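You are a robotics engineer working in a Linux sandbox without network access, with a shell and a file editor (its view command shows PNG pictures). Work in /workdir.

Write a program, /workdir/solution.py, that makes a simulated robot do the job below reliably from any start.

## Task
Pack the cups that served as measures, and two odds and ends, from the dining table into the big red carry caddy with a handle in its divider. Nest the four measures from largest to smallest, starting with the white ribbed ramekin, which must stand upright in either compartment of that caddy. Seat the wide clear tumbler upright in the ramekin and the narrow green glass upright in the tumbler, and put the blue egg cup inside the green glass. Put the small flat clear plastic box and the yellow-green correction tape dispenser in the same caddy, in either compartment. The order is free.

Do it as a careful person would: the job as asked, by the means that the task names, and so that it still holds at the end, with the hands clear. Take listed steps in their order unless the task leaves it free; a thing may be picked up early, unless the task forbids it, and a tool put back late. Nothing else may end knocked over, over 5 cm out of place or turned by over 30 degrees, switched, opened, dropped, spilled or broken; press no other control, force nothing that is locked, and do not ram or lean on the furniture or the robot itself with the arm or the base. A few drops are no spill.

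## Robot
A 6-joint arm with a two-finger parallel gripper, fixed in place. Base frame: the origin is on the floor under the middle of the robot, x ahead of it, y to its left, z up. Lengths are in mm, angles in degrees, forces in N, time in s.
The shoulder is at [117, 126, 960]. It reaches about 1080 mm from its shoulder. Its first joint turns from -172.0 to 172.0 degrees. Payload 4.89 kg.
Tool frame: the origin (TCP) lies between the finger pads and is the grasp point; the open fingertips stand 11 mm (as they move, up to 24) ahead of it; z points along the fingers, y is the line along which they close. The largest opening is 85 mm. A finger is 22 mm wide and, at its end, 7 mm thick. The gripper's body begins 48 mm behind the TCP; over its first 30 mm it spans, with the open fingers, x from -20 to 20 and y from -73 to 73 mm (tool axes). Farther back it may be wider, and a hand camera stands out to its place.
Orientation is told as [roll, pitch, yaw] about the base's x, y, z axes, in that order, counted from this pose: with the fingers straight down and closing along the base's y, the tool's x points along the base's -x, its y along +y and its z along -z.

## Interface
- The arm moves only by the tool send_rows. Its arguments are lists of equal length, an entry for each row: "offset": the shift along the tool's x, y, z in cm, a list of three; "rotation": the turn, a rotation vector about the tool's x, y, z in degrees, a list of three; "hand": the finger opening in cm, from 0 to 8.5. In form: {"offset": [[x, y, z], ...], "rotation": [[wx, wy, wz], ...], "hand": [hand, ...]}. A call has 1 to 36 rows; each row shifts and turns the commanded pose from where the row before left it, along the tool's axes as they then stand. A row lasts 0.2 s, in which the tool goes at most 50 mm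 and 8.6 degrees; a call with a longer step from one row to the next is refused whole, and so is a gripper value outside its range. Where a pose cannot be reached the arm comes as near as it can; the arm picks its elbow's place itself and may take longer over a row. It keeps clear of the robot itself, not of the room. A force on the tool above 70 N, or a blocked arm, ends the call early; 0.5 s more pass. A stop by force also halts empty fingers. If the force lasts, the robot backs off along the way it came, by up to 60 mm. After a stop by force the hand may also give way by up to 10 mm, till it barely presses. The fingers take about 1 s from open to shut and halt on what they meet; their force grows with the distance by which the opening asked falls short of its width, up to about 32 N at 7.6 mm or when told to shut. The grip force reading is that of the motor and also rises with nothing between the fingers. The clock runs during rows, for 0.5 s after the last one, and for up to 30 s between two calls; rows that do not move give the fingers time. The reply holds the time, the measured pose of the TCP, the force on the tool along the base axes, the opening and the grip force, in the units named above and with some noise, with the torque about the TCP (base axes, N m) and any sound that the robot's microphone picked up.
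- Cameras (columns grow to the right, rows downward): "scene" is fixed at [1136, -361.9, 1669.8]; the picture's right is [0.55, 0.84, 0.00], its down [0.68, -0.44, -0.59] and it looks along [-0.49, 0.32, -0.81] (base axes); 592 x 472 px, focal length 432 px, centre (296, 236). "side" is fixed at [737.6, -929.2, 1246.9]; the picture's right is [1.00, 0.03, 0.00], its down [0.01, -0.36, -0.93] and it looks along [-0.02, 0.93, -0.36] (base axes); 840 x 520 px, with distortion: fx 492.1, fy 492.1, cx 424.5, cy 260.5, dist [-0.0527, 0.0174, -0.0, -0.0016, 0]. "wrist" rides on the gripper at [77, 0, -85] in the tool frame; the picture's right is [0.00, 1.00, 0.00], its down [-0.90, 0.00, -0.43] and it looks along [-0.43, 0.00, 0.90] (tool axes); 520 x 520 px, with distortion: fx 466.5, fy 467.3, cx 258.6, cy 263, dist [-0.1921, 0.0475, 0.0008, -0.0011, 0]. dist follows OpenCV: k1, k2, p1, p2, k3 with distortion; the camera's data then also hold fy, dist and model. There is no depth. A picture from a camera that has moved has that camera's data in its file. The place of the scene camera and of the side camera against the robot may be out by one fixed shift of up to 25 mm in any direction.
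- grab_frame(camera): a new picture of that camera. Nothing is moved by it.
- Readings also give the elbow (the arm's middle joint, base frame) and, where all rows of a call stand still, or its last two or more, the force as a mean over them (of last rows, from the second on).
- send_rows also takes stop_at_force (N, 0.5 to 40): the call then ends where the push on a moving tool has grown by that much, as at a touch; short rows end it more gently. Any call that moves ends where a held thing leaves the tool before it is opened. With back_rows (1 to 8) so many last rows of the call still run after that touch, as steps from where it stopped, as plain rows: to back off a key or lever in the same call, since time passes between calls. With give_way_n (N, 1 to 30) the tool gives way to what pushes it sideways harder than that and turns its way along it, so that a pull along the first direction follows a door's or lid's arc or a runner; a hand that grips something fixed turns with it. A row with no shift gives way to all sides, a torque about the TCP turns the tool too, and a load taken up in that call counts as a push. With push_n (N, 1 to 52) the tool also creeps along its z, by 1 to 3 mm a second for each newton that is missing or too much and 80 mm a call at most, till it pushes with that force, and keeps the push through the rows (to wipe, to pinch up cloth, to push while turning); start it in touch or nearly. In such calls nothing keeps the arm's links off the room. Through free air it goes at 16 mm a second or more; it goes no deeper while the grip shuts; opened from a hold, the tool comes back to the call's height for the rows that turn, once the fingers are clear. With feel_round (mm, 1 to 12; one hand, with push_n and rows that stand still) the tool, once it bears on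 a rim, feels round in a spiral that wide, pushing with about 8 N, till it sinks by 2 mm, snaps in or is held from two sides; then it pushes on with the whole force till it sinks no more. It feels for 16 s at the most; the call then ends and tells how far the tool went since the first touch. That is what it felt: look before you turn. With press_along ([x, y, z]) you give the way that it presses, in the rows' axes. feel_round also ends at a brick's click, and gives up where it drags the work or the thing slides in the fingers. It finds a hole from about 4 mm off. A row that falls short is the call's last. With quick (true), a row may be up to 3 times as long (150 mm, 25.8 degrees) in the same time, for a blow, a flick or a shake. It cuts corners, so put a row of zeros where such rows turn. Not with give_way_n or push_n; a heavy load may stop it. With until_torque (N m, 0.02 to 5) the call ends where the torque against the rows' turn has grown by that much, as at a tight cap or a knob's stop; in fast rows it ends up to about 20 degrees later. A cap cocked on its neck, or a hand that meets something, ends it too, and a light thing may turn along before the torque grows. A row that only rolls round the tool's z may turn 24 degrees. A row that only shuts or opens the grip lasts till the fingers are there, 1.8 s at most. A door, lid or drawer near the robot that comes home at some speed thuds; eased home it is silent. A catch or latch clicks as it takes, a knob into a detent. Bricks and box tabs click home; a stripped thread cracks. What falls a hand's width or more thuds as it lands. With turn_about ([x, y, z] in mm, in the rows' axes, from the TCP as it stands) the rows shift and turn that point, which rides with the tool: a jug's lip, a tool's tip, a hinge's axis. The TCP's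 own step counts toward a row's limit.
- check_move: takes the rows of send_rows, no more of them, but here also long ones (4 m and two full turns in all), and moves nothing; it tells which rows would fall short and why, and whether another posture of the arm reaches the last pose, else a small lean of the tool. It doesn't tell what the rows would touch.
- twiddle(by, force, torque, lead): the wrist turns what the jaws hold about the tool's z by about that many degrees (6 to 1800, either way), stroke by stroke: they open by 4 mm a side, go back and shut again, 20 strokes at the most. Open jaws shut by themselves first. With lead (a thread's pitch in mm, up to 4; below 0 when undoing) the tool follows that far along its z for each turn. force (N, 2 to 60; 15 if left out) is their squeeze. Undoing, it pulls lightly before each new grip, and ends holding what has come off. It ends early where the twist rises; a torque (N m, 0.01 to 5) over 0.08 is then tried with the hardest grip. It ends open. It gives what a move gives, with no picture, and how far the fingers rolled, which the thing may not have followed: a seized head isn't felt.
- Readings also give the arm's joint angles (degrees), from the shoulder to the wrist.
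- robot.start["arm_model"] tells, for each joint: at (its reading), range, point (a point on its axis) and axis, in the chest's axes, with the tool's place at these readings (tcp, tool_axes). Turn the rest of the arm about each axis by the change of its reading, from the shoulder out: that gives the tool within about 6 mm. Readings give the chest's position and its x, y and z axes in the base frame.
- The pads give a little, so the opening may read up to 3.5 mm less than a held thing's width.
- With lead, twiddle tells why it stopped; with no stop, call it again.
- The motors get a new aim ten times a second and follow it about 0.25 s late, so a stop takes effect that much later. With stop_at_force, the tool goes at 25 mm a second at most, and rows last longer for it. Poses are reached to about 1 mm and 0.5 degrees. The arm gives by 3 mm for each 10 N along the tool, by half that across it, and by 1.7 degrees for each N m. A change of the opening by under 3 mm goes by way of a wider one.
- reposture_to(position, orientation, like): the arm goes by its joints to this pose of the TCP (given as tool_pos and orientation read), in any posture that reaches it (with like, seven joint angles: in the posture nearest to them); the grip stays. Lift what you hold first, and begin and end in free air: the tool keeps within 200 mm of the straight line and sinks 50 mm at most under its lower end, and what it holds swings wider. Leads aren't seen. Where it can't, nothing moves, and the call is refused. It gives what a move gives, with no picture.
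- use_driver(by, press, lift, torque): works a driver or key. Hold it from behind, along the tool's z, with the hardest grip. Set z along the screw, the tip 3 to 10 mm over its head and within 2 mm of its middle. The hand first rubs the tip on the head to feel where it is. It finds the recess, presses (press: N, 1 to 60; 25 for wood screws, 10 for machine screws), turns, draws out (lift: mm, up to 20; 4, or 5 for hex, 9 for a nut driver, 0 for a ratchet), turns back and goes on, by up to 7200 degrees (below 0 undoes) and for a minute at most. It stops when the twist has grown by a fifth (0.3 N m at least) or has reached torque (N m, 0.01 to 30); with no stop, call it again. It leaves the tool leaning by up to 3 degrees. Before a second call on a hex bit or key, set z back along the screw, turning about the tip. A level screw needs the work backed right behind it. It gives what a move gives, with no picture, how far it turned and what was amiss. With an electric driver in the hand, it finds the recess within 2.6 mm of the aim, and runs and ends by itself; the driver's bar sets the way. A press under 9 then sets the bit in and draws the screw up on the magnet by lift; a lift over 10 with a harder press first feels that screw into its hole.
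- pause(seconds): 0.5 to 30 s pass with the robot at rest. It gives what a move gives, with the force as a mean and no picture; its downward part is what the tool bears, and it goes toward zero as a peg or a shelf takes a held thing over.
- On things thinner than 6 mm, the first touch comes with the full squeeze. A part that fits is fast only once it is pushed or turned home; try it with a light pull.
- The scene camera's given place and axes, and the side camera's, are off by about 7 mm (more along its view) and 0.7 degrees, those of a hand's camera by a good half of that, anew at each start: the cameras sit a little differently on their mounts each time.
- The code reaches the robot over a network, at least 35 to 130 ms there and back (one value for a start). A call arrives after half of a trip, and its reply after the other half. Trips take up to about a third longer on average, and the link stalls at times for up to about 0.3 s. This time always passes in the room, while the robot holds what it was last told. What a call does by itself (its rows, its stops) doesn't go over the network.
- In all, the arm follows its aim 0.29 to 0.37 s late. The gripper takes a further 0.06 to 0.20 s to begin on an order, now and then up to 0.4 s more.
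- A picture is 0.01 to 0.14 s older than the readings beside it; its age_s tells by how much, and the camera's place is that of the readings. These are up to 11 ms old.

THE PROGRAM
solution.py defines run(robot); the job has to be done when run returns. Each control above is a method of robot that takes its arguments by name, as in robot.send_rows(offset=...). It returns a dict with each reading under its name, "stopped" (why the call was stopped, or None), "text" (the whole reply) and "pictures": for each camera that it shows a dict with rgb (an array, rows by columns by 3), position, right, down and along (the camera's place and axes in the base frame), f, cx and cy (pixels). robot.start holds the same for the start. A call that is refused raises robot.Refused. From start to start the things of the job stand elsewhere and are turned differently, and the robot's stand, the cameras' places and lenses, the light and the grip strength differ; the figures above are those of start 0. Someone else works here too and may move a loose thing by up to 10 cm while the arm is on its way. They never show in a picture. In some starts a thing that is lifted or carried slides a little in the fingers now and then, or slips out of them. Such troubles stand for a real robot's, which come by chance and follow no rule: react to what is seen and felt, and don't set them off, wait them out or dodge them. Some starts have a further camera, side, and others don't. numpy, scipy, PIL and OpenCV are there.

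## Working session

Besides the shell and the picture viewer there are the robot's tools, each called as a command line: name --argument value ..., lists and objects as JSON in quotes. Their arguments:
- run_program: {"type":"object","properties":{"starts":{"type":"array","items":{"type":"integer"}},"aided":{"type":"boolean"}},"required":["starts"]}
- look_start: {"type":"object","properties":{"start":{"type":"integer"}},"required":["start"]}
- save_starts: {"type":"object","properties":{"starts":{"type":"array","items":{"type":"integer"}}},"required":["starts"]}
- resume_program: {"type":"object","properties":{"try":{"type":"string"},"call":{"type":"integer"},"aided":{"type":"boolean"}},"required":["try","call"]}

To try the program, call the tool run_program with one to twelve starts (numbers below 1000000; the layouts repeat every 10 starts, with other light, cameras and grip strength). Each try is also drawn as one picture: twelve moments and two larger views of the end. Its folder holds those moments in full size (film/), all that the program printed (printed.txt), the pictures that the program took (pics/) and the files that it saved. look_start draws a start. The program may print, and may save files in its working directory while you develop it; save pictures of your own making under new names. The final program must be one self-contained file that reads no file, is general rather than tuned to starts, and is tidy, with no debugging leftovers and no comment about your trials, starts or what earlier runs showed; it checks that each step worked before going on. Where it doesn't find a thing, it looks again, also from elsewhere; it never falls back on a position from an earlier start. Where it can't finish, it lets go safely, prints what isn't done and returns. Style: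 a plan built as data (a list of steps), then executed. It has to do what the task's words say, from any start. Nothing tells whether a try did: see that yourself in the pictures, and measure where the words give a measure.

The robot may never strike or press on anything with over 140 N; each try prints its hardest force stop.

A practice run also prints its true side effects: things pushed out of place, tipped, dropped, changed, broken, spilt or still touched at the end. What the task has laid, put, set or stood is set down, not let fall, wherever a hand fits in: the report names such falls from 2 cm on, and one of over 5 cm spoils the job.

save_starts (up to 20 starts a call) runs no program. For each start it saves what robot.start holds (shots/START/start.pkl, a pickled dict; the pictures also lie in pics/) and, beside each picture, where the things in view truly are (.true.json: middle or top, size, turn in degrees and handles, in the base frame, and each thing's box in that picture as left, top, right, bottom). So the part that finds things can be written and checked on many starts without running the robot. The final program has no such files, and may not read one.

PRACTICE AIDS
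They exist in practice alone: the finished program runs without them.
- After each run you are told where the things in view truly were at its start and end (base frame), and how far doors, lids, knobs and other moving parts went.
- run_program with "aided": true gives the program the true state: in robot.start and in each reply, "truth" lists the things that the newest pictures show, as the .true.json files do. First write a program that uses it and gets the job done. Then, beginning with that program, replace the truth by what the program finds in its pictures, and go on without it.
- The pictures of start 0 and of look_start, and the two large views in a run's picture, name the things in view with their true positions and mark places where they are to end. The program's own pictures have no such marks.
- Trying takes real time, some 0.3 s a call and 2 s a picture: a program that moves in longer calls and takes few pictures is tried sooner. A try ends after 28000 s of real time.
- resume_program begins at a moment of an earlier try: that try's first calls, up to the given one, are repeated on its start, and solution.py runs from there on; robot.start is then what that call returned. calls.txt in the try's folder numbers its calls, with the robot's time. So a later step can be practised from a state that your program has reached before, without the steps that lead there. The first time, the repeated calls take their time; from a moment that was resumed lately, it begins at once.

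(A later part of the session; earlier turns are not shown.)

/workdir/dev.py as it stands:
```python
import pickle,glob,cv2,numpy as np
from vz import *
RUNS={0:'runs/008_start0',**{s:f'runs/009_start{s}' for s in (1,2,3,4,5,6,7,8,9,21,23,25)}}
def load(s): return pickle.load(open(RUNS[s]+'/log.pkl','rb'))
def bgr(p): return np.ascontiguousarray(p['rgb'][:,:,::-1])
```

```bash
cd /workdir && cat src/e_view.py
```

```text
# ---------------------------------------------------------------- pictures


def edge_field(rgb, shown):
    """Three layers: the edges as vectors of doubled angle and length up to 1, and what is shown."""
    smooth = cv2.GaussianBlur(np.sqrt(rgb + 2), (0, 0), 0.8)
    dx, dy = (cv2.Sobel(smooth, cv2.CV_32F, *order) for order in ((1, 0), (0, 1)))
    tensor = np.dstack([(dx * dx - dy * dy).sum(2), 2 * (dx * dy).sum(2), (dx * dx + dy * dy).sum(2)])
    tensor = cv2.GaussianBlur(tensor, (0, 0), 0.8)
    strength = np.sqrt(tensor[..., 2:]) + 1e-3
    shown = cv2.erode(shown, np.ones((5, 5), np.uint8))
    grain = np.percentile(strength[shown > 0], 30) if shown.any() else 1
    edges = tensor[..., :2] / (strength * (strength + 3 * grain))
    return np.dstack([edges * shown[..., None], shown]).astype(np.float32)


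def doubled(ways):
    """Directions of lines as they appear in an edge field."""
    x, y = np.moveaxis(unit(ways[..., :2]), -1, 0)
    return np.stack([y * y - x * x, -2 * x * y], axis=-1)


class View:
    """A picture with its camera, less the parts that the hidden sets of points cover."""

    def __init__(self, picture, hidden=()):
        self.position = np.array(picture["position"])
        self.axes = np.array([picture["right"], picture["down"], picture["along"]]).T
        self.focal = np.array([picture["f"], picture.get("fy", picture["f"])])
        self.centre = np.array([picture["cx"], picture["cy"]])
        self.distortion = picture.get("dist", np.zeros(5))
        self.rgb = picture["rgb"] + np.float32(2)
        self.shown = np.ones(self.rgb.shape[:2], np.uint8)
        for points in hidden:
            self.shown &= 1 - cv2.dilate(self.cover(points), np.ones((7, 7), np.uint8))
        self.fields = {}

    def project(self, points):
        """Pixels of points; those well out of sight land far off the picture."""
        local = (points - self.position) @ self.axes
        depth = np.maximum(local[..., 2], 1)
        x, y = local[..., 0] / depth, local[..., 1] / depth
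        k1, k2, p1, p2, k3 = self.distortion
        r2 = np.minimum(x * x + y * y, 1.5)
        radial = 1 + r2 * (k1 + r2 * (k2 + r2 * k3))
        bent = np.stack([x * radial + 2 * p1 * x * y + p2 * (r2 + 2 * x * x),
                         y * radial + 2 * p2 * x * y + p1 * (r2 + 2 * y * y)], axis=-1)
        return np.clip(bent * self.focal + self.centre, -2e4, 2e4).astype(np.float32)

    def cover(self, points):
        """Mask of the pixels that the points' hull covers."""
        mask = np.zeros_like(self.shown)
        cv2.fillConvexPoly(mask, cv2.convexHull(self.project(points).round().astype(np.int32)), 1)
        return mask

    def silhouette(self, points):
        """The closed line through those of the points that bound their hull in this picture."""
        corners = cv2.convexHull(self.project(points), returnPoints=False).ravel()
        return points[np.r_[corners, corners[0]]]

    def edges(self, blur=0):
        """The edge field, blurred by about that many pixels."""
        level = 2 ** int(np.log2(blur)) if blur >= 1 else 0
        if level not in self.fields:
            self.fields[level] = (cv2.GaussianBlur(self.edges(), (0, 0), level) if level else
                                  edge_field(self.rgb, self.shown))
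        return self.fields[level]

    def laid_on(self, grid, colour):
        """The edge field of the picture as it lies on a grid of points, and where it has the colour."""
        pixels = self.project(grid)
        rgb = cv2.remap(cv2.GaussianBlur(self.rgb, (0, 0), 0.7), pixels, None, cv2.INTER_LINEAR)
        edges = edge_field(rgb, cv2.remap(self.shown, pixels, None, cv2.INTER_NEAREST))
        return np.dstack([edges, edges[..., 2] * colour.test(*cv2.split(rgb))])

    def support(self, points, tangents, blur=0):
        """For rows of points: how much edge runs along each one's tangent, and whether it is shown."""
        pixels = self.project(points)
        ways = doubled(self.project(points + tangents) - pixels)
        blur *= self.focal[0] / np.linalg.norm(points[0].mean(axis=0) - self.position)
        found = cv2.remap(self.edges(blur), pixels, None, cv2.INTER_LINEAR)
        return np.array([(found[..., :2] * ways).sum(axis=2), found[..., 2]])


# ---------------------------------------------------------------- matching shapes to pictures

# Ways in which a fit may move a thing: a shift and a rotation vector in one row.
SHIFT_X, SHIFT_Y, SHIFT_Z, TIP_X, TIP_Y, SPIN = np.eye(6)
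SHIFTS = [SHIFT_X, SHIFT_Y, SHIFT_Z]
CLEARLY, FAINTLY = 0.38, 0.25  # scores

# The score is the mean edge along a thing's lines, lengthwise or crosswise, whichever is less.
# Shown tells in how many whole pictures' worth it is in sight; colour is 1 where it just has enough.
Match = namedtuple("Match", "score shown colour")


def edge_samples(lines):
    """Points on the lines, and the lines' directions there."""
    spacing = max(2, max(np.ptp(line, axis=0).max() for line in lines) / 40)
    chains = [along(line, spacing) for line in lines]
    return (np.vstack([(chain[1:] + chain[:-1]) / 2 for chain in chains]),
            np.vstack([unit(np.diff(chain, axis=0)) for chain in chains]))


def edges_shown(thing, view):
    """The lines of a thing and its silhouette, in its own frame."""
    return thing.shape.edges() + [thing.to_own(view.silhouette(thing.hull()))]


def pad_edges(hand, view):
    """The edges of the open fingers' pads, in the tool frame."""
    face = loop(PAD.length, PAD.width, PAD.bevel, 0)[:, [0, 2, 1]]
    face += [0, FULL_OPENING / 2, finger_tip(FULL_OPENING) - PAD.width / 2]
    inner, outer = face[np.r_[-2:21]], face[np.r_[-2:8]] + [0, PAD.height, 0]
    return [line * [1, y, 1] for line in (inner, outer) for y in (-1, 1)]


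def on_the_level(shape):
    """The ways in which a standing thing is fitted. The caddy also gauges the table's height."""
    return {Cup: [SHIFT_X, SHIFT_Y], Block: [SHIFT_X, SHIFT_Y, SPIN], Caddy: SHIFTS + [SPIN]}[type(shape)]


def first_step(shape):
    """How coarsely a fit begins."""
    return 8 if isinstance(shape, Caddy) else 3


def fit(thing, views, freedom, step, edges=edges_shown):
    """Moves a thing, in ever smaller steps, to where its edges meet those of the pictures."""
    moves = np.array(list(product((0, -1, 1), repeat=len(freedom)))) @ np.array(freedom)
    size = np.linalg.norm(thing.hull() - thing.middle, axis=1).mean()
    while step > 0.15:
        samples = [edge_samples(edges(thing, view)) for view in views]
        for _ in range(6):
            spins = Rotation.from_rotvec(moves[:, 3:] * step / size).as_matrix()
            feet = thing.middle + moves[:, :3] * step + spins @ (thing.foot - thing.middle)
            turned = (spins @ thing.axes).transpose(0, 2, 1)
            edge, shown = sum(view.support(feet[:, None] + points @ turned, tangents @ turned, 0.7 * step).mean(axis=2)
                              for view, (points, tangents) in zip(views, samples))
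            best = np.argmax(edge / (shown + 0.1))
            thing = Thing(thing.shape, feet[best], turned[best].T)
            if best == 0:
                break
        step /= 2
    return thing


def match(thing, views):
    """How well the pictures show a thing at its place."""
    sums, pixels = np.zeros((2, 2)), []
    for view in views:
        points, tangents = edge_samples(edges_shown(thing, view))
        lengthwise = abs(tangents[:, 0]) > abs(tangents[:, 1])
        support = view.support(thing.to_world(points)[None], tangents[None] @ thing.axes.T)[:, 0]
        sums += [support[:, part].mean(axis=1) for part in (lengthwise, ~lengthwise)]
        pixels.append(view.rgb[view.cover(thing.hull()) & view.shown > 0])
    edge, shown = sums.T
    coloured = thing.shape.colour.test(*np.vstack(pixels).T)
    share = coloured.sum() / max(len(coloured), 1)
    return Match(min(edge / (shown + 0.1)), shown.mean(), share / thing.shape.colour.share)


def candidates(shape, views, centre, radius, count=5):
    """Where around the centre, standing at its height, the pictures show the shape's top edge best."""
    points, tangents = edge_samples([shape.outline()])
    size = apart(points, [0, 0]).max()
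    pixel = max(2, size / 50)
    half = int(size / pixel) + 2
    steps = np.arange(-radius - size, radius + size, pixel)
    grid = centre + np.dstack(np.broadcast_arrays(steps, steps[:, None], points[0, 2]))
    *layers, coloured = cv2.split(sum(view.laid_on(grid, shape.colour) for view in views))
    best, best_yaw = np.zeros((2, *grid.shape[:2]))
    for yaw in [0] if isinstance(shape, Cup) else np.arange(0, 180, np.degrees(2.5 * pixel / size)):
        axes = turn("z", yaw)
        columns, rows, _ = ((points @ axes.T / pixel).round().astype(int) + half).T
        ways = doubled(tangents @ axes.T)
        kernel = np.zeros((2 * half + 1, 2 * half + 1, 3), np.float32)
        np.add.at(kernel, (rows, columns), np.c_[ways - ways.mean(axis=0), np.ones(len(rows))] / len(rows))
        a, b, shown = (cv2.filter2D(layer, -1, part, borderType=cv2.BORDER_CONSTANT)
                       for layer, part in zip(layers, cv2.split(kernel)))
        score = (a + b) / (shown + 1)
        best_yaw[score > best] = yaw
        best = np.maximum(best, score)
    window = (2 * half, 2 * half)
    best *= cv2.blur(coloured, window) > cv2.blur(layers[2], window) * shape.colour.share / 3
    peaks = np.argwhere((best == cv2.dilate(best, np.ones((15, 15)))) & (best > 0.08) & (apart(grid, centre) < radius))
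    peaks = sorted(map(tuple, peaks), key=lambda peak: -best[peak])[:count]
    return [Thing(shape, np.r_[grid[peak][:2], centre[2]], turn("z", best_yaw[peak])) for peak in peaks]


def search(shapes, views, centre, radius, others=(), least=CLEARLY):
    """The thing of one of these shapes that shows best around the centre, apart from the others."""
    best = None
    for shape in shapes:
        for guess in candidates(shape, views, centre, radius):
            thing = fit(guess, views, on_the_level(shape), first_step(shape))
            score, shown, colour = match(thing, views)
            score *= np.interp(colour, [0, 1], [0.5, 1])
            alone = all(other.distance(thing.foot + 10 * UP) > 5 for other in others)
            if score > least and shown > min(1.3, 0.7 * len(views)) and alone:
                least, best = score, thing
    return best


# ---------------------------------------------------------------- the hand's camera

Shot = namedtuple("Shot", "picture pose opening")
LENS, LENS_SLANT = np.array([77.0, 0.0, -85.0]), 25.5  # in the tool frame


class Eye:
    """The hand's camera, and by how much it sits otherwise than it is said to."""

    def __init__(self, arm):
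        self.arm = arm
        self.shift, self.spin = np.zeros(3), AXES
        self.album = []

    def shoot(self):
        self.album.append(Shot(self.arm.picture("wrist"), self.arm.pose, self.arm.width))
        return self.album[-1]

    def view(self, shot):
        axes, tcp = tool_axes(shot.pose), shot.pose[:3]
        spin = axes @ self.spin @ axes.T
        camera = {way: spin @ shot.picture[way] for way in ("right", "down", "along")}
        camera["position"] = tcp + spin @ (shot.picture["position"] + axes @ self.shift - tcp)
        return View({**shot.picture, **camera}, [from_tool(shot.pose, part) for part in finger_parts(shot.opening)])

    def viewpoint(self, target, yaw, slant, height):
        """A pose at that height from which the camera sees the target that far off the plumb line."""
        pose = np.array([0, 0, height, 0, (LENS_SLANT - slant) / 2, yaw])
        lens = from_tool(pose, LENS)
        back = turn("z", yaw)[:, 0] * (lens[2] - target[2]) * np.tan(np.radians(slant))
        pose[:2] = (target - back - lens)[:2]
        return self.arm.within_reach(pose)

    def learn_shift(self, shots):
        """From where the open fingers stand in the pictures."""
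        pose = shots[0].pose
        views = [View({**shots[0].picture, "rgb": shot.picture["rgb"]}) for shot in shots]
        hand = fit(Thing(PAD, pose[:3], tool_axes(pose)), views, SHIFTS, 4, pad_edges)
        self.shift = -hand.seen_from(pose).foot

    def learn_spin(self, shots, cups):
        """From how the pictures disagree on where the cups are."""
        sightings = []
        for shot in shots:
            view = self.view(shot)
            for index, cup in enumerate(cups):
                seen = fit(cup, [view], SHIFTS, 3)
                score, shown, _ = match(seen, [view])
                if score > 0.45 and shown > 0.9:
                    ray = unit(seen.top - view.position)
                    weight = AXES - 0.9 * np.outer(ray, ray)
                    sightings.append((index, shot.pose, seen.seen_from(shot.pose).top, weight))

        def misfit(values):
            spin, tops = Rotation.from_rotvec(values[:3], degrees=True), values[3:].reshape(-1, 3)
            return np.concatenate([values[:3]] + [weight @ (from_tool(pose, spin.apply(top)) - tops[index])
                                                  for index, pose, top, weight in sightings])

        guess = np.concatenate([np.zeros(3)] + [cup.top for cup in cups])
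        values = least_squares(misfit, guess, loss="soft_l1", f_scale=0.5).x
        self.spin = Rotation.from_rotvec(values[:3], degrees=True).as_matrix() @ self.spin
```

```bash
cd /workdir && cat src/f_job.py src/z_dev.py
```

```text
# ---------------------------------------------------------------- the job

DINING_TABLE = 760  # the usual height, a first guess until the table is measured
SAFE, FAR = 250, 380  # heights over the table: clear of all that stands on it, and for an overview
NEARBY = 130  # so far someone may have moved a thing
ATTEMPTS = 6
EMPTY = 3  # with less between them, the fingers hold nothing
TOUCH, BUMP = 3, 5  # forces: to set a thing down with, and to stop at on the way
INSIDE_DROP = 35  # the knuckles meet the glass's rim when the egg cup is this far from its floor


class Packer:
    """Finds the things and carries out the steps of the plan."""

    def __init__(self, robot):
        self.arm = Arm(robot)
        self.eye = Eye(self.arm)
        self.things = {}  # name: the thing as last seen or left
        self.vacated = []  # places on the table from which a thing has been taken
        self.tried = []  # poses of the grasps and landings of the step in hand
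        self.grasp = None  # the grasp in use

    @property
    def table(self):
        return self.things[CADDY].foot[2] if CADDY in self.things else DINING_TABLE

    def others(self, *names):
        return [thing for name, thing in self.things.items() if name not in names]

    def is_packed(self, name):
        """Whether the thing was in the caddy when it was last seen or left."""
        if name == CADDY or name not in self.things:
            return False
        caddy = self.things[CADDY]
        return caddy.shape.contains(*caddy.to_own(self.things[name].foot))

    # ---- looking

    def look(self, target, yaw, slant, height):
        self.arm.opening = FULL_OPENING
        self.arm.travel(self.eye.viewpoint(target, yaw, slant, self.table + height), self.table + SAFE)
        return self.eye.view(self.eye.shoot())

    def look_round(self, spot):
        """Three views of a spot on the table, beginning on the side where the hand is."""
        spot, bearing = np.r_[spot[:2], self.table + 40], self.arm.bearing(spot)
        side = 1 if self.arm.pose[5] > bearing else -1
        return [self.look(spot, bearing + side * yaw, slant, FAR) for yaw, slant in ((70, 22), (0, 15), (-70, 22))]

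    def look_closely(self, name):
        thing = self.things[name]
        if name == CADDY:
            return self.look_round(thing.foot)
        yaw = self.arm.bearing(thing.foot)
        if self.is_packed(name):  # along the compartment, so that no wall hides it
            yaw += wrapped(2 * (self.things[CADDY].yaw - yaw)) / 2
        return [self.look(thing.top, yaw, slant, SAFE) for slant in (5, 22)]

    def hints(self, names):
        """Where the scene camera seems to show these things. It is good for a rough place only."""
        scene = [View(self.arm.picture("scene"))]
        caddy = self.things.get(CADDY)
        centre = np.r_[caddy.foot[:2] if caddy else self.arm.base[:2] + [450, 0], self.table]
        found = [search(SHAPES[name], scene, centre, 650 if caddy else 800, least=FAINTLY) for name in names]
        return [thing.foot for thing in found if thing]

    def spots(self, name):
        """Where to look for a thing: where it was, where it seems to be, then all over the reach."""
        if name in self.things:
            yield self.things[name].foot
        yield from self.hints([name])
        ahead = self.arm.bearing(self.things[CADDY].foot) if CADDY in self.things else 0
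        for offset in (0, -30, 30, -60, 60):
            yield self.arm.base + turn("z", ahead + offset)[:, 0] * 700

    def notice(self, names, views, spot):
        """Searches the views for these things on the table. Returns whether they show any."""
        centre, found = np.r_[spot[:2], self.table], {}
        for name in names:
            others = [] if name == CADDY else [*self.others(*names), *found.values()]
            if thing := search(SHAPES[name], views, centre, 400, others):
                found[name] = thing
        self.things.update(found)
        return bool(found)

    def measure(self, name, views):
        """Fits a thing to the views, near its last place. Returns whether they show it there."""
        thing = self.things[name]
        freedom = on_the_level(thing.shape) + [SHIFT_Z] * self.is_packed(name)
        seen = fit(thing, views, freedom, first_step(thing.shape))
        there = match(seen, views).score > CLEARLY
        if there:
            self.things[name] = seen
        return there

    def sight(self, name):
        """Looks closely at where a thing should be, and around there. Returns whether it is found."""
        views = self.look_closely(name)
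        if self.measure(name, views):
            return True
        others = [] if name == CADDY or self.is_packed(name) else self.others(name)
        moved = search(SHAPES[name], views, self.things[name].foot, NEARBY, others)
        if moved:
            self.things[name] = moved
        return bool(moved) and self.measure(name, self.look_closely(name))

    def locate(self, name):
        """Looks at one spot after the other, until the thing is seen from close by."""
        if name in self.things and self.sight(name):
            return
        for spot in self.spots(name):
            if self.notice([name], self.look_round(spot), spot) and self.sight(name):
                return
        raise Lost(f"the {name} is nowhere to be seen")

    def survey(self, names):
        """Finds the caddy, the table's height and the things, and learns how the camera sits."""
        eye = self.eye
        hints = self.hints(names)
        eye.learn_shift([eye.shoot()])
        self.locate(CADDY)
        spot = np.median(hints or [self.things[CADDY].foot], axis=0)
        self.look_round(spot)
        shots = eye.album[-6:]
        eye.learn_shift(eye.album)
        self.notice(names, [eye.view(shot) for shot in shots], spot)
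        eye.learn_spin(shots, [thing for thing in self.things.values() if isinstance(thing.shape, Cup)])
        views = [eye.view(shot) for shot in shots]
        self.measure(CADDY, views)
        self.notice(names, views, spot)
        for name in names:
            if name not in self.things:
                with suppress(Lost):
                    self.locate(name)

    def check_load(self):
        """Measures how the thing sits in the fingers, in which it may have slid or swung."""
        grasp, pose = self.grasp, self.arm.pose
        if self.arm.width < max(grasp.width / 2, EMPTY):
            raise Trouble("it is not in the fingers")
        views, expected = [self.eye.view(self.eye.shoot())], grasp.held.carried_by(pose)
        if grasp.hold:  # spread fingers centre their load, but read the same without it
            if match(expected, views).colour < 1:
                raise Trouble("it is not on the fingers")
            return
        forward, closing, outward = tool_axes(pose).T
        freedom = [np.r_[forward, 0, 0, 0], np.r_[outward, 0, 0, 0], np.r_[0, 0, 0, closing]]
        fits = [fit(replace(expected, foot=expected.foot - slide * UP), views, freedom, 2) for slide in (0, 7, 14, 21)]
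        seen = max(fits, key=lambda thing: match(thing, views).score - np.linalg.norm(thing.top - expected.top) / 200)
        if match(seen, views).score > FAINTLY:
            self.grasp = grasp._replace(held=seen.seen_from(pose))

    # ---- where things belong

    def room(self, obstacles):
        return Room(self.arm, obstacles, self.tried)

    def in_place(self, step):
        thing, host = self.things[step.name], self.things[step.into]
        x, y, z = host.to_own(thing.foot)
        if step.into == CADDY:
            return host.shape.contains(x, y, z) and abs(z - host.shape.floor) < 12
        return np.hypot(x, y) < host.shape.rim - thing.shape.foot and abs(z - host.shape.floor) < 10

    def berth(self, step):
        """The nest goes into the corner nearest to the robot, the odds and ends wherever there is room."""
        thing, host = self.things[step.name], self.things[step.into]
        shape, yaws = host.shape, self.things[CADDY].yaw + np.arange(0, 360, 10)
        obstacles, floor = self.others(step.name), shape.floor + INSIDE_DROP * (step.grip == "inside")
        if step.into != CADDY:
            feet = [host.foot + floor * UP]
            obstacles = [other for other in obstacles if other is self.things[CADDY] or apart(other.foot, host.foot) > 20]
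        elif isinstance(thing.shape, Cup):
            corners = host.to_world([(x, y, floor) for x in (-80, 80) for y in (-shape.lane, shape.lane)])
            feet = [min(corners, key=lambda foot: 2 * apart(foot, self.arm.base) + apart(foot, thing.foot))]
        else:
            lanes = [side * (shape.lane + offset) for side in (-1, 1) for offset in (-3, 0)]
            feet = host.to_world([(x, y, floor) for x in range(-100, 101, 20) for y in lanes])
            yaws = host.yaw + np.array([80, 90, 100, -80, -90, -100])
        return Berth(feet, yaws, self.room(obstacles), shape.height - floor, self.arm.base)

    def stopover(self, name):
        """The cleared part of the table, where a thing can be set down and taken afresh."""
        middle = np.mean(self.vacated + [self.things[name].foot], axis=0)
        return Berth(self.vacated, np.arange(0, 360, 15), self.room(self.others(name)), 0, middle)

    # ---- moving things

    def approach(self, name, grasp):
        """Brings the fingers over the thing and looks once more. Returns the grasp, set right."""
        arm, thing = self.arm, self.things[name]
        arm.opening = grasp.approach
        arm.travel(arm.within_reach(raised(grasp.pose, self.table + SAFE - grasp.pose[2])), self.table + SAFE)
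        arm.travel(raised(grasp.pose, HOVER), 0, step=25)
        views = [self.eye.view(self.eye.shoot())]
        seen = fit(thing, views, on_the_level(thing.shape), 2)
        if match(seen, views).score < CLEARLY or apart(seen.foot, thing.foot) > 5:
            raise Trouble("it is no longer where it was")
        self.things[name] = seen
        return grasp._replace(pose=grasp.pose + np.r_[seen.foot - thing.foot, 0, 0, 0])

    def pick(self, name, grasp):
        arm = self.arm
        self.tried.append(grasp.pose)
        arm.settle(raised(grasp.pose, HOVER))
        if arm.feel_to(grasp.pose, BUMP, step=8):
            if arm.pose[2] > grasp.pose[2] + 6:
                raise Trouble("the fingers met something on their way down")
            arm.move(raised(arm.pose, 2))
        self.grasp = grasp
        arm.set_opening(grasp.hold)
        if not grasp.width / 2 < arm.width < grasp.width + 15:
            raise Trouble("the fingers did not close on it")
        arm.move(raised(arm.pose, 40), step=10)
        arm.travel(self.carrying(arm.pose), 0, step=30)
        self.check_load()

    def carrying(self, pose):
        """The pose, raised until the held thing clears all that stands on the table."""
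        return raised(pose, self.table + SAFE - self.grasp.held.carried_by(pose).foot[2])

    def carry(self, pose):
        above = self.carrying(pose)
        self.arm.travel(above, above[2], step=30)

    def put(self, name, pose, depth):
        """Lowers the held thing by touch, corrected from a last look over the rim, and lets go."""
        arm, foot = self.arm, self.grasp.held.carried_by(pose).foot
        self.tried.append(pose)
        self.carry(pose)
        for leeway in (12, 30):  # a thing that has slid since the look touches down early
            if arm.feel_to(raised(pose, depth + 30), BUMP, step=15):
                raise Trouble("something is in the way")
            self.check_load()
            pose = upright_poses(self.grasp.held, [foot], [pose[5]])[0]
            arm.settle(raised(pose, depth + 20))
            if not arm.feel_to(raised(pose, -12), TOUCH, step=4):
                raise Trouble("there is nothing to set it on")
            if arm.pose[2] < pose[2] + leeway:
                break
            arm.move(raised(pose, depth + 35))
        else:
            raise Trouble("it does not go all the way down")
        self.things[name] = self.grasp.held.carried_by(pose)
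        self.things[name].foot[2] -= INSIDE_DROP * bool(self.grasp.hold and depth)
        self.release()

    def release(self):
        self.arm.set_opening(self.grasp.release)
        self.grasp = None
        self.withdraw()

    def withdraw(self):
        """Straight up, with the fingers as they are."""
        arm = self.arm
        rise = self.table + SAFE - arm.pose[2]
        if rise > 0:
            arm.travel(raised(arm.pose, min(rise, 60)), 0, step=15)
            arm.travel(arm.pose, self.table + SAFE, step=30)

    def let_go(self):
        """After trouble: sets back what the fingers still hold, and brings the hand clear."""
        arm, grasp = self.arm, self.grasp
        if grasp and arm.width > EMPTY:
            try:
                if apart(arm.pose, grasp.pose) > 15:
                    self.carry(grasp.pose)
                arm.feel_to(raised(grasp.pose, -2), TOUCH)
            except Trouble:
                arm.feel_to(raised(arm.pose, self.table - arm.pose[2]), TOUCH)
            if arm.width > EMPTY:
                arm.set_opening(grasp.release)
        self.grasp = None
        self.withdraw()

    def move_thing(self, step):
        """Takes a thing to its berth or, where the grasp does not fit in there, nearer on the table."""
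        berth = self.berth(step)
        grasp = best_grasp(self.things[step.name], step.grip, self.room(self.others(step.name)), berth)
        self.pick(step.name, self.approach(step.name, grasp))
        merit, pose = best_landing(self.grasp, berth)
        if merit < 0 and self.vacated:
            berth = self.stopover(step.name)
            merit, pose = best_landing(self.grasp, berth)
        if merit < 0:
            raise Trouble("there is no room to set it down")
        left = [] if self.is_packed(step.name) else [self.things[step.name].foot]
        self.put(step.name, pose, berth.depth)
        self.vacated += left

    def carry_out(self, step):
        """Returns None once the thing is seen in its place, else what stands against it."""
        reason = "it does not stay in its place"
        self.tried.clear()
        for attempt in range(ATTEMPTS + 1):
            try:
                if attempt or self.is_packed(step.name):
                    self.locate(step.into)
                self.locate(step.name)
                if self.in_place(step):
                    return None
                if attempt < ATTEMPTS:
                    self.move_thing(step)
            except Lost as lost:
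                return str(lost)
            except Trouble as trouble:
                reason = str(trouble)
                self.let_go()
        return reason


def run(robot):
    packer = Packer(robot)
    undone = {step.name: "not begun" for step in PLAN}
    try:
        packer.survey([step.name for step in PLAN])
        for step in PLAN + PLAN:  # the second time round catches up and checks what can still be seen
            covered = any(other.into == step.name and other.name not in undone for other in PLAN)
            if step.into in undone:
                undone[step.name] = f"the {step.into} is not in its place"
            elif not covered:
                undone[step.name] = packer.carry_out(step)
                if undone[step.name] is None:
                    del undone[step.name]
    except (Trouble, robot.Refused) as trouble:
        print(f"Stopped: {trouble}")
        with suppress(Trouble, robot.Refused):
            packer.let_go()
    for step in PLAN:
        if step.name in undone:
            print(f"Not done: the {step.name} into the {step.into} ({undone[step.name]})")


# ================================================================ development log
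import pickle, sys, time, traceback
np.set_printoptions(linewidth=200, suppress=True, precision=1)
_TRUE={'carry caddy':CADDY,'ramekin':RAMEKIN,'tumbler':TUMBLER,'water glass':GLASS,'egg cup':EGG_CUP,'clear clip box':BOX,'correction tape':TAPE}
_run=run; _S={'truth':{},'stack':[],'pics':[],'lines':[],'arm':None,'short':[]}
def _say(*a,short=False):
    t=_S['arm'].reading['time_s'] if _S['arm'] else 0
    line=f'{t:6.1f} '+' '.join(str(x) for x in a); _S['lines'].append('  '*len(_S['stack'])+line)
    if short: _S['short'].append(line[:150])
def _err(name,thing):
    t=_S['truth'].get(name)
    return '' if not t or thing is None else f"err{thing.middle-t['centre']} tilt{t['tilt']}"
def _wrap(cls,name,after=None):
    f=getattr(cls,name)
    def g(self,*a,**k):
        _S['stack'].append(name+(':'+str(getattr(a[0],'name',a[0])) if a and isinstance(a[0],(str,Step)) else ''))
        try:
            r=f(self,*a,**k)
            if after: after(self,r,*a)
            return r
        except Trouble as e:
            if not getattr(e,'said',0): e.said=1; _say('TROUBLE',_S['stack'][:1],_S['stack'][-1],str(e)[:90],_S['arm'].pose,_S['arm'].width,short=True)
            raise
        finally: _S['stack'].pop()
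    setattr(cls,name,g)
_match=match
def match(thing,views):
    m=_match(thing,views); _S['m']=m
    if _S['stack'] and _S['stack'][-1].split(':')[0] in('measure','approach','check_load'): _say('   match',f'{m.score:.2f}/{m.shown:.1f}/c{m.colour:.1f}',thing.foot,f'tilt {thing.tilt:.1f}')
    return m
_search=search
def search(shapes,views,*a,**k):
    t=_search(shapes,views,*a,**k); n=[k for k,v in SHAPES.items() if v is shapes][0]
    _say('search',n,len(views),None if t is None else (t.foot,round(float(t.yaw)),t.shape.height,np.round(_match(t,views),2).tolist(),_err(n,t))); return t
_bl=best_landing
def best_landing(grasp,berth):
    r=_bl(grasp,berth)
    if _S['stack'][-1].startswith('move_thing') and _S.get('picked'): _say('landing',round(r[0],2),r[1],short=r[0]<0)
    return r
def _pic(self,cam):
    rep=self.robot.grab_frame(camera=cam); r=rep['pictures'][cam]
    for t in rep.get('truth') or []:
        if t['name'] in _TRUE: _S['truth'][_TRUE[t['name']]]=t
    _S['pics'].append(('/'.join(_S['stack']),r,{k:v for k,v in self.reading.items() if k not in('pictures','truth')},rep.get('truth') or []))
    _say('pic',len(_S['pics'])-1,cam,self.pose,self.width,'lag',np.round(np.array(r['position'])-from_tool(self.pose,LENS),1) if cam=='wrist' else '')
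    return r
Arm.picture=_pic
_wrap(Arm,'feel_to',lambda s,r,g,*a:_say('feel',r,'left',s.pose-s.unwound(g)))
_wrap(Arm,'set_opening',lambda s,r,o:_say('opening',o,s.width,s.reading['finger_force']))
_wrap(Packer,'survey',lambda s,r,*a:(_say('survey table',round(s.table,1),s.eye.shift,Rotation.from_matrix(s.eye.spin).as_rotvec(degrees=True)*10,'missing',[n for n in SHAPES if n not in s.things],short=True),[_say(n,t.foot,_err(n,t)) for n,t in s.things.items()]))
_wrap(Eye,'learn_shift',lambda s,r,*a:_say('shift',s.shift)); _wrap(Packer,'locate'); _wrap(Packer,'sight')
_wrap(Packer,'measure',lambda s,r,n,v:_say('sight',n,r,f"{_S['m'].score:.2f}",s.things[n].foot,_err(n,s.things[n]),short=not r))
def _cl(s,r):
    n=_S['stack'][0].split(':')[1]; h=s.grasp.held; w=h.carried_by(s.arm.pose); _say('load',n,'mid',h.middle,f'tilt {w.tilt:.1f}',_err(n,w))
_wrap(Packer,'check_load',_cl)
_wrap(Packer,'approach',lambda s,r,n,g:(_S.update(picked=0),_say('grasp',r.pose,'shift',r.pose[:3]-g.pose[:3],'mid',g.held.middle,_err(n,s.things[n]))))
_wrap(Packer,'pick',lambda s,r,*a:_S.update(picked=1))
_wrap(Packer,'put',lambda s,r,*a:_S.update(picked=0))
_wrap(Packer,'let_go',lambda s,r:_S.update(picked=0)); _wrap(Packer,'move_thing')
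_wrap(Packer,'carry_out',lambda s,r,st:_say('RESULT',st.name,r,short=r is not None))
_init=Packer.__init__
def _i(self,robot): _init(self,robot); _S['arm']=self.arm; _S['packer']=self
Packer.__init__=_i
def run(robot):
    for k in('truth','stack','pics','lines','short'): _S[k].clear()
    try: _run(robot)
    except Exception: _say(traceback.format_exc()); print(traceback.format_exc()[-700:])
    finally:
        _say('end',short=True); print('\n'.join(_S['short'][-12:])); open('log.txt','w').write('\n'.join(_S['lines'])+'\n')
        e=_S['packer'].eye; pickle.dump((e.shift,e.spin,_S['pics']),open('log.pkl','wb'))
```

```bash
cd /workdir && grep -H TROUBLE runs/01[123]*/log.txt | cut -c1-230; ls runs/013_start47; cat dev3.py; cat dev2.py
```

```text
runs/011_start0/log.txt:       240.5 TROUBLE ['carry_out:egg cup'] put:egg cup there is nothing to set it on [663.1  -3.5 910.7   0.   -0.8 -90. ] 18.7
runs/011_start0/log.txt:       300.6 TROUBLE ['carry_out:egg cup'] put:egg cup there is nothing to set it on [ 665.3   -3.   910.1   -0.1   -1.4 -109.9] 19.3
runs/011_start0/log.txt:       362.5 TROUBLE ['carry_out:egg cup'] put:egg cup there is nothing to set it on [ 668.8    2.9  912.9    0.    -2.  -110.1] 18.4
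runs/012_start32/log.txt:       144.7 TROUBLE ['carry_out:tumbler'] put:tumbler it does not go all the way down [660.6 -60.8 937.7  -0.1 -13.   99.5] 79.3
runs/012_start32/log.txt:       225.7 TROUBLE ['carry_out:green glass'] approach:green glass it is no longer where it was [ 956.3 -326.6  936.     0.   -25.     1.5] 85.1
runs/012_start33/log.txt:       148.1 TROUBLE ['carry_out:green glass'] pick:green glass stopped in row 6: the held thing left the tool; the commanded pose is now the measured one [ 431.9 -793.1  928.3    0.    -5.   -28.6] 0.0
runs/012_start33/log.txt:         213.1 TROUBLE ['carry_out:egg cup'] check_load it is not on the fingers [ 306.6 -684.1 1091.1    0.     0.1  -35.9] 18.8
runs/012_start35/log.txt:       164.8 TROUBLE ['carry_out:green glass'] approach:green glass it is no longer where it was [ 882.6 -380.   933.4    0.1  -10.   -18.4] 84.9
runs/012_start35/log.txt:         369.7 TROUBLE ['carry_out:correction tape'] feel_to stopped in row 8: the arm was blocked; the commanded pose is now the measured one [ 704.6 -365.8  807.8    1.   -43.2  -75.8] 30.1
runs/012_start35/log.txt:         432.9 TROUBLE ['carry_out:correction tape'] feel_to stopped in row 9: the arm was blocked (forearm on something outside); the commanded pose i [ 714.5 -367.   833.3    2.6  -46.4  -76.9] 29.8
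runs/012_start35/log.txt:         542.8 TROUBLE ['carry_out:correction tape'] feel_to stopped in row 36: the arm was blocked (forearm on something outside); the commanded pose  [793.8  59.6 829.3   1.7 -16.  -80.6] 29.8
runs/012_start35/log.txt:         605.7 TROUBLE ['carry_out:correction tape'] feel_to stopped in row 36: the arm was blocked (forearm on something outside); the commanded pose  [795.5  63.4 825.1   1.7 -14.1 -90.1] 30.0
runs/012_start35/log.txt:         669.5 TROUBLE ['carry_out:correction tape'] feel_to stopped in row 36: the arm was blocked (forearm on something outside); the commanded pose  [796.5  60.7 825.5   1.7 -14.1 -90.5] 30.0
runs/012_start35/log.txt:       744.9 TROUBLE ['carry_out:correction tape'] put:correction tape there is nothing to set it on [797.6  63.4 813.2   1.4 -12.9 -81.3] 30.1
runs/012_start35/log.txt:       808.7 TROUBLE ['carry_out:correction tape'] put:correction tape there is nothing to set it on [794.3  64.5 811.6   0.7 -12.8 -81. ] 29.9
runs/012_start35/log.txt:         871.9 TROUBLE ['carry_out:correction tape'] feel_to stopped in row 36: the arm was blocked (forearm on something outside); the commanded pose  [795.5  63.1 815.3   1.9 -13.8 -81.4] 29.9
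runs/012_start35/log.txt:         937.2 TROUBLE ['carry_out:correction tape'] feel_to stopped in row 1: the arm was blocked (forearm on something outside); the commanded pose i [796.6  63.5 814.2   2.3 -13.  -80.9] 30.3
runs/012_start36/log.txt:       103.9 TROUBLE ['carry_out:tumbler'] approach:tumbler it is no longer where it was [ 762.3 -201.9  894.     0.   -10.    18.3] 84.6
runs/012_start37/log.txt:      67.7 TROUBLE ['survey'] seek:carry caddy the carry caddy is nowhere to be seen [ 485.   564.9 1139.7   -0.3    1.9  119.6] 85.2
runs/012_start38/log.txt:       112.2 TROUBLE ['carry_out:tumbler'] approach:tumbler it is no longer where it was [ 762.4 -200.7  892.5    0.    -9.9   18.5] 85.1
runs/013_start35/log.txt:       350.3 TROUBLE ['carry_out:correction tape'] approach:correction tape it is no longer where it was [ 988.9 -429.1  847.9    0.2  -40.2  -33.1] 48.1
runs/013_start37/log.txt:       345.3 TROUBLE ['carry_out:correction tape'] put:correction tape stopped in row 11: the held thing left the tool; the commanded pose is now the measured on [ 792.1 -123.  1070.6    0.1   -9.    62.6]
runs/013_start40/log.txt:     265.5 TROUBLE ['carry_out:egg cup'] move_thing:egg cup the hand has no room or no reach to take it [ 641.7  -13.4 1019.8    0.2    1.8   -0.4] 84.5
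runs/013_start40/log.txt:     272.0 TROUBLE ['carry_out:egg cup'] move_thing:egg cup the hand has no room or no reach to take it [ 645.6  -15.3 1019.7    0.1    1.7   -0.3] 84.5
runs/013_start41/log.txt:     274.3 TROUBLE ['carry_out:green glass'] locate:tumbler the tumbler is nowhere to be seen [ 484.7  501.  1149.9    0.     1.6  116.1] 85.5
runs/013_start41/log.txt:     475.3 TROUBLE ['carry_out:tumbler'] locate:ramekin the ramekin is nowhere to be seen [ 482.4  499.6 1149.2    0.     1.7  116.1] 85.1
runs/013_start42/log.txt:     284.8 TROUBLE ['carry_out:green glass'] locate:tumbler the tumbler is nowhere to be seen [ 553.7  432.6 1148.6    0.1    1.8  107.7] 85.2
runs/013_start42/log.txt:     479.4 TROUBLE ['carry_out:tumbler'] locate:ramekin the ramekin is nowhere to be seen [ 550.3  431.5 1147.7    0.1    1.7  107.6] 85.0
runs/013_start45/log.txt:     291.4 TROUBLE ['carry_out:green glass'] locate:tumbler the tumbler is nowhere to be seen [ 546.5  438.3 1148.3    0.     2.1  108.9] 85.1
runs/013_start45/log.txt:     600.6 TROUBLE ['carry_out:tumbler'] locate:tumbler the tumbler is nowhere to be seen [ 545.4  438.3 1148.3   -0.2    1.7  108.2] 85.6
runs/013_start47/log.txt:       185.7 TROUBLE ['carry_out:green glass'] pick:green glass stopped in row 8: the held thing left the tool; the commanded pose is now the measured one [ 870.4 -270.8 1128.3   -0.4  -10.3   17.8] 0.0
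runs/013_start47/log.txt:     263.9 TROUBLE ['carry_out:green glass'] locate:green glass the green glass is nowhere to be seen [ 484.1  498.8 1148.1   -0.1    1.9  116.3] 85.0
runs/013_start47/log.txt:     464.8 TROUBLE ['carry_out:green glass'] locate:green glass the green glass is nowhere to be seen [ 484.2  500.8 1149.3    0.1    1.7  116.3] 85.1
runs/013_start49/log.txt:       169.2 TROUBLE ['carry_out:green glass'] approach:green glass it is no longer where it was [ 931.4 -282.7  933.2   -0.2  -15.2   18.9] 85.3
runs/013_start49/log.txt:     298.1 TROUBLE ['carry_out:green glass'] locate:tumbler the tumbler is nowhere to be seen [ 482.9  499.3 1146.9    0.2    1.7  116. ] 85.2
runs/013_start49/log.txt:     494.8 TROUBLE ['carry_out:tumbler'] locate:ramekin the ramekin is nowhere to be seen [ 483.6  499.2 1149.     0.1    1.9  116. ] 85.3
calls.txt
film
film.png
log.pkl
log.txt
pics
printed.txt
solution.py
from dev2 import *
import os
from vz import tile
def runlog(d):
    shift,spin,P=pickle.load(open(f'runs/{d}/log.pkl','rb'))
    e=Eye(None); e.shift,e.spin=shift,spin
    return e,P
def tt(t):
    th=tthing(t); return th
from dev import *
import sys,time
np.set_printoptions(linewidth=200,suppress=True,precision=2)
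for f in sorted(glob.glob('src/[a-f]_*.py')): exec(compile(open(f).read(),f,'exec'))
TRUE={'carry caddy':CADDY,'ramekin':RAMEKIN,'tumbler':TUMBLER,'water glass':GLASS,'egg cup':EGG_CUP,'clear clip box':BOX,'correction tape':TAPE}
def tthing(t): return Thing(SHAPES[TRUE[t['name']]][0],np.array([*t['centre'][:2],t['centre'][2]-t['size'][2]/2]),turn('z',t['yaw']))
def truths(l): return {TRUE[t['name']]:tthing(t) for t in l[3] if t['name'] in TRUE}
def tpose(l): return np.r_[l[2]['tool_pos'],l[2]['orientation']]
CT=pickle.load(open('cal_true.pkl','rb'))
def truepic(s,p):
    x=CT[s]; A=Rc(p).T; Q=A@Rotation.from_rotvec(x[3:6],degrees=True).as_matrix()
    return {**p,'position':p['position']+A@x[:3],'right':Q[:,0],'down':Q[:,1],'along':Q[:,2]}
def tview(s,l): return View(truepic(s,l[1]),[from_tool(tpose(l),p) for p in finger_parts(l[2]['gripper_width'])])
def draw(view,things,k=1,edges=None,gain=True):
    im=np.ascontiguousarray(view.rgb[:,:,::-1]).astype(np.float32)
    if gain: im=255*np.clip(im/np.percentile(im,99),0,1)**.75
    im[view.shown==0]*=[1,.7,.7]; im=cv2.resize(im.astype(np.uint8),None,fx=k,fy=k,interpolation=cv2.INTER_CUBIC if k>=1 else cv2.INTER_AREA)
    for t in things:
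        for p in view.project(t.to_world(edge_samples((edges or edges_shown)(t,view))[0])):
            cv2.circle(im,tuple(int(a) for a in ((p+.5)*k-.5).round()),0 if k<2 else 1,(0,255,0),-1)
    return im
def shot(l): return Shot(l[1],tpose(l),l[2]['gripper_width'])
def ms(m): return f'{m.score:.2f}/{m.shown:.1f}/c{m.colour:.1f}'
def err(t,T): return f'e{(t.middle-T.middle).round(1)}'+('' if isinstance(t.shape,Cup) else f' y{(t.yaw-T.yaw+90)%180-90:.1f}')
```

```bash
cd /workdir && grep -n "" runs/013_start47/log.txt | sed -n 60,150p | cut -c1-200; sed -n 90,110p runs/013_start47/calls.txt | cut -c1-200; cat t_plan.py
```

```text
60:          74.3    match 0.50/0.3/c2.9 [ 621.8 -133.5 1016. ] tilt 1.2
61:          74.3    match 0.50/0.3/c2.9 [ 621.8 -133.5 1016. ] tilt 1.2
62:          74.3 load ramekin mid [ 1.3 38.7 27.7] tilt 1.2 err[-0.8 -1.2 -1. ] tilt1
63:      74.3 landing 0.46 [700.4  32.  820.    5.   -1.2  80.1]
64:          82.4 feel False left [-0.1 -0.3  0.2  0.   0.5 -0. ]
65:          82.4 pic 16 wrist [700.3  31.7 964.2   5.   -0.7  80.1] 5.5 lag [-0.1  0.  -0.5]
66:          82.4    match 0.54/0.3/c3.1 [659.6  37.4 916. ] tilt 1.1
67:          82.4    match 0.44/0.4/c3.2 [660.4  40.1 912. ] tilt 0.2
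68:          82.4    match 0.39/0.4/c3.2 [661.   40.2 912.2] tilt 0.2
69:          82.4    match 0.29/0.4/c3.2 [661.6  39.7 912.9] tilt 0.2
70:          82.4    match 0.54/0.3/c3.1 [659.6  37.4 916. ] tilt 1.1
71:          82.4 load ramekin mid [ 1.3 38.7 28.7] tilt 1.1 err[ 0.7 -1.2 -2. ] tilt2
72:          91.4 feel True left [ 1.6  0.1 18.7  0.1 -0.  -0. ]
73:          92.9 opening 20 20.0 0.1
74:       100.4 pic 17 wrist [ 701.8    8.7 1149.    -0.1    1.7   67.2] 84.7 lag [-0.   0.2 -0.9]
75:       103.2 pic 18 wrist [ 692.7  102.3 1148.6    0.     5.4   -2.7] 84.7 lag [ 0.1  0.1 -0.6]
76:       106.1 pic 19 wrist [ 711.2  193.7 1149.2    0.1    1.8  -73.1] 84.7 lag [-0.4 -0.3 -0.7]
77:         106.1    match 0.74/2.7/c2.4 [740.3  99.3 768.5] tilt 0.0
78:         106.1 sight carry caddy True 0.74 [740.3  99.3 768.5] err[ -0.7   0.3 -48.5] tilt0
79:       109.5 pic 20 wrist [ 693.8   38.2 1017.9    0.    10.5    0.2] 84.7 lag [ 0.  -0.1 -0.7]
80:       111.0 pic 21 wrist [ 619.1   37.7 1019.4   -0.2    1.7    0.2] 84.7 lag [ 0.  -0.3 -0.7]
81:         111.0    match 0.80/2.0/c1.6 [663.2  38.3 772.4] tilt 0.0
82:         111.0 sight ramekin True 0.80 [663.2  38.3 772.4] err[ 2.2 -0.7 -2.6] tilt0
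83:   111.0 RESULT ramekin None
84:       113.4 pic 22 wrist [ 794.8 -164.4 1017.4    0.1   10.2  -22.6] 84.7 lag [ 0.1  0.1 -0.9]
85:       115.2 pic 23 wrist [ 737.8 -141.  1019.1    0.     1.8  -23. ] 84.7 lag [ 0.2 -0.3 -0.7]
86:         115.2    match 0.79/2.0/c2.0 [ 759.3 -150.7  768.8] tilt 0.0
87:         115.2 sight tumbler True 0.79 [ 759.3 -150.7  768.8] err[-0.7 -0.7 -1.2] tilt0
88:       119.9 pic 24 wrist [ 761.1 -149.7  892.2    0.   -10.    21.9] 84.7 lag [ 0.2 -0.1 -0.6]
89:       119.9    match 0.75/1.0/c2.0 [ 759.8 -150.7  768.8] tilt 0.0
90:       119.9 grasp [ 762.  -149.7  847.1    0.   -10.    22. ] shift [0.5 0.  0. ] mid [ 8.  -0.  31.4] err[-0.2 -0.7 -1.2] tilt0
91:         123.7 feel False left [-0.   0.8 -0.4  0.   0.   0.4]
92:         125.5 opening 0 77.8 37.9
93:         129.8 pic 25 wrist [ 762.  -149.  1096.5    0.   -10.    22.4] 77.8 lag [ 0.1 -0.3 -0.7]
94:         129.8    match 0.61/0.5/c2.0 [ 764.1 -148.2 1017.3] tilt 1.5
95:         129.8    match 0.61/0.5/c2.0 [ 764.1 -148.1 1017.1] tilt 1.5
96:         129.8    match 0.18/0.7/c2.0 [ 765.  -147.8 1003.9] tilt 2.2
97:         129.8    match 0.18/0.7/c2.0 [ 765.  -147.8 1003.7] tilt 2.2
98:         129.8    match 0.61/0.5/c2.0 [ 764.1 -148.2 1017.3] tilt 1.5
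99:         129.8 load tumbler mid [ 4.7 -0.  32.9] tilt 1.5 err[ 3.   1.4 -2.7] tilt0
100:     129.8 landing 0.99 [663.2  38.1 859.6  -0.   -8.5  90.3]
101:         140.8 feel False left [-0.2 -0.1 -0.1  0.  -0.2  0.2]
102:         140.8 pic 26 wrist [663.   38.  927.5   0.   -8.7  90.5] 77.8 lag [-0.2 -0.  -0.9]
103:         140.8    match 0.57/0.5/c2.0 [663.   38.2 849.2] tilt 0.6
104:         140.8    match 0.57/0.5/c2.0 [663.   38.2 849. ] tilt 0.4
105:         140.8    match 0.57/0.5/c2.0 [663.   38.1 849.1] tilt 0.4
106:         140.8    match 0.12/0.9/c2.0 [663.   43.7 821.6] tilt 4.0
107:         140.8    match 0.57/0.5/c2.0 [663.   38.1 849.1] tilt 0.4
108:         140.8 load tumbler mid [ 5.1  0.  32. ] tilt 0.4 err[ 0.   1.8 -1.9] tilt1
109:         145.0 feel True left [ 0.3  0.3 36.8 -0.2  0.1 -0.3]
110:         147.5 feel False left [ 0.1  0.7 -0.1  0.1  0.   0.1]
111:         147.5 pic 27 wrist [663.3  39.4 926.7   0.1  -8.3  90.4] 77.8 lag [ 0.1 -0.2 -0.7]
112:         147.5    match 0.58/0.5/c2.0 [663.2  35.7 848.4] tilt 2.2
113:         147.5    match 0.64/0.5/c2.0 [663.2  30.  850.4] tilt 4.1
114:         147.5    match 0.04/0.7/c2.0 [663.2  35.3 836.9] tilt 1.0
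115:         147.5    match 0.21/0.8/c2.0 [663.1  40.6 820. ] tilt 1.9
116:         147.5    match 0.64/0.5/c2.0 [663.2  30.  850.4] tilt 4.1
117:         147.5 load tumbler mid [10.4 -0.  29.2] tilt 4.1 err[ 0.3 -1.6  0.3] tilt4
118:         153.8 feel True left [ 0.5  0.2 39.2  0.1  0.1  0.1]
119:         155.4 opening 85 85.2 0.0
120:       163.6 pic 28 wrist [ 697.1   38.8 1018.7    0.2   10.2    0.3] 85.2 lag [ 0.  -0.4 -0.8]
121:       165.1 pic 29 wrist [ 621.7   38.2 1018.7   -0.2    1.6    0.3] 85.2 lag [-0.1 -0.2 -0.7]
122:         165.1    match 0.58/2.0/c1.0 [662.8  39.8 772.4] tilt 0.0
123:         165.1 sight ramekin True 0.58 [662.8  39.8 772.4] err[-0.2 -1.2 -2.6] tilt0
124:       166.7 pic 30 wrist [ 702.3   38.9 1017.5    0.2   10.4    0.3] 85.2 lag [-0.  -0.5 -0.7]
125:       168.2 pic 31 wrist [ 644.4   38.  1019.1   -0.4    1.7    0.3] 85.2 lag [ 0.  -0.5 -0.8]
126:         168.2    match 0.72/2.0/c2.0 [662.1  42.4 781.7] tilt 0.0
127:         168.2 sight tumbler True 0.72 [662.1  42.4 781.7] err[-0.9 -0.6 -1.3] tilt0
128:   168.2 RESULT tumbler None
129:       171.0 pic 32 wrist [ 822.8 -262.9 1019.2    0.1   10.2  -27.2] 85.2 lag [ 0.2  0.1 -1.4]
130:       172.5 pic 33 wrist [ 865.5 -268.8 1018.2    0.2    1.7  -27.1] 85.2 lag [ 0.  -0.2 -0.3]
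131:         172.5    match 0.77/2.0/c3.7 [ 911.5 -285.9  768.8] tilt 0.0
132:         172.5 sight green glass True 0.77 [ 911.5 -285.9  768.8] err[ 0.5 -0.9 -1.2] tilt0
133:       176.7 pic 34 wrist [ 913.1 -285.5  933.4    0.1   -9.9   17.8] 85.2 lag [ 0.2 -0.  -0.6]
134:       176.7    match 0.73/1.0/c4.1 [ 911.2 -285.4  768.8] tilt 0.0
135:       176.7 grasp [ 912.9 -284.9  888.8    0.   -10.    17.8] shift [-0.2  0.5  0. ] mid [11.3 -0.  53.9] err[ 0.2 -0.4 -1.2] tilt0
136:         179.5 feel False left [-0.5 -0.3  1.   0.   0.1 -0. ]
137:         181.4 opening 0 66.4 36.6
138:       185.7 TROUBLE ['carry_out:green glass'] pick:green glass stopped in row 8: the held thing left the tool; the commanded pose is now the measured one [ 870.4 -270.8 1128.3   -0.4  -10.3   17.
139:       188.4 pic 35 wrist [ 702.1   42.6 1019.1    0.    10.1    0.4] 85.0 lag [-0.2  0.1 -0.6]
140:       189.9 pic 36 wrist [ 642.1   42.4 1018.8    0.1    1.9   -0.1] 85.0 lag [ 0.1 -0.3 -0.7]
141:         189.9    match 0.71/2.0/c2.0 [662.1  42.4 781.5] tilt 0.0
142:         189.9 sight tumbler True 0.71 [662.1  42.4 781.5] err[-0.9 -0.6 -1.5] tilt0
143:       192.8 pic 37 wrist [ 827.  -259.7 1019.4   -0.2   10.1  -26.9] 85.0 lag [ 0.2 -0.1 -0.7]
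144:       194.3 pic 38 wrist [ 867.2 -269.7 1018.4    0.3    2.   -27.2] 85.0 lag [-0.1 -0.6 -0.6]
145:         194.3    match 0.10/2.0/c0.6 [ 892.5 -294.   768.8] tilt 0.0
146:         194.3 sight green glass False 0.10 [ 911.2 -285.4  768.8] err[ 87.2 -43.4  31.8] tilt88
147:       194.3 search green glass 2 None
148:     197.4 pic 39 wrist [ 832.6 -168.2 1148.     0.4    1.5  -97. ] 85.0 lag [-0.  -0.4 -1.1]
149:     200.3 pic 40 wrist [ 787.8 -237.9 1148.6    0.1    5.6  -27.3] 85.0 lag [ 0.2 -0.1 -1. ]
150:     203.2 pic 41 wrist [ 779.9 -325.1 1148.9   -0.3    2.    42.8] 85.0 lag [-0.1  0.1 -0.7]
90 172.5 s send_rows
91 172.7 s grab_frame
92 175.0 s send_rows
93 176.7 s send_rows
94 176.9 s grab_frame
95 179.5 s send_rows
96 181.4 s send_rows
97 183.4 s send_rows
98 185.7 s send_rows
99 188.4 s send_rows
100 188.6 s grab_frame
101 189.9 s send_rows
102 190.0 s grab_frame
103 192.8 s send_rows
104 193.0 s grab_frame
105 194.3 s send_rows
106 194.5 s grab_frame
107 197.4 s send_rows
108 197.6 s grab_frame
109 200.3 s send_rows
110 200.4 s grab_frame
from dev3 import *
import json
for s in (5,):
    st=pickle.load(open(f'shots/{s}/start.pkl','rb'))
    class R: start=st
    pk=Packer(R); T={}
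    for f in glob.glob(f'shots/{s}/**/*.true.json',recursive=True):
        j=json.load(open(f)); 
        for t in (j if isinstance(j,list) else j['things']):
            if t['name'] in TRUE: T[TRUE[t['name']]]=tthing(t)
    T[CADDY].foot[2]=770; pk.things=T
    print('layout',s,T[CADDY].foot)
    for step in PLAN:
      for k in range(2):
        t0=time.time(); berth=pk.berth(step); th=T[step.name]
        g=best_grasp(th,step.grip,pk.room(pk.others(step.name)),berth); m,p=best_landing(g,berth); so=m<0
        if so: berth=pk.stopover(step.name); m,p=best_landing(g,berth)
        pk.vacated.append(th.foot); T[step.name]=g.held.carried_by(p)
        j=pk.arm.posture(p)[1][0]
        print('  ',step.name[:8].ljust(8),g.pose.round(),'->',p.round(),'rel',T[CADDY].to_own(T[step.name].foot).round(),f'm{m:.2f} link {T[CADDY].distance(j).min():.0f} z{j[:,2].min():.0f} {time.time()-t0:.1f}s')
        if not so: break
```

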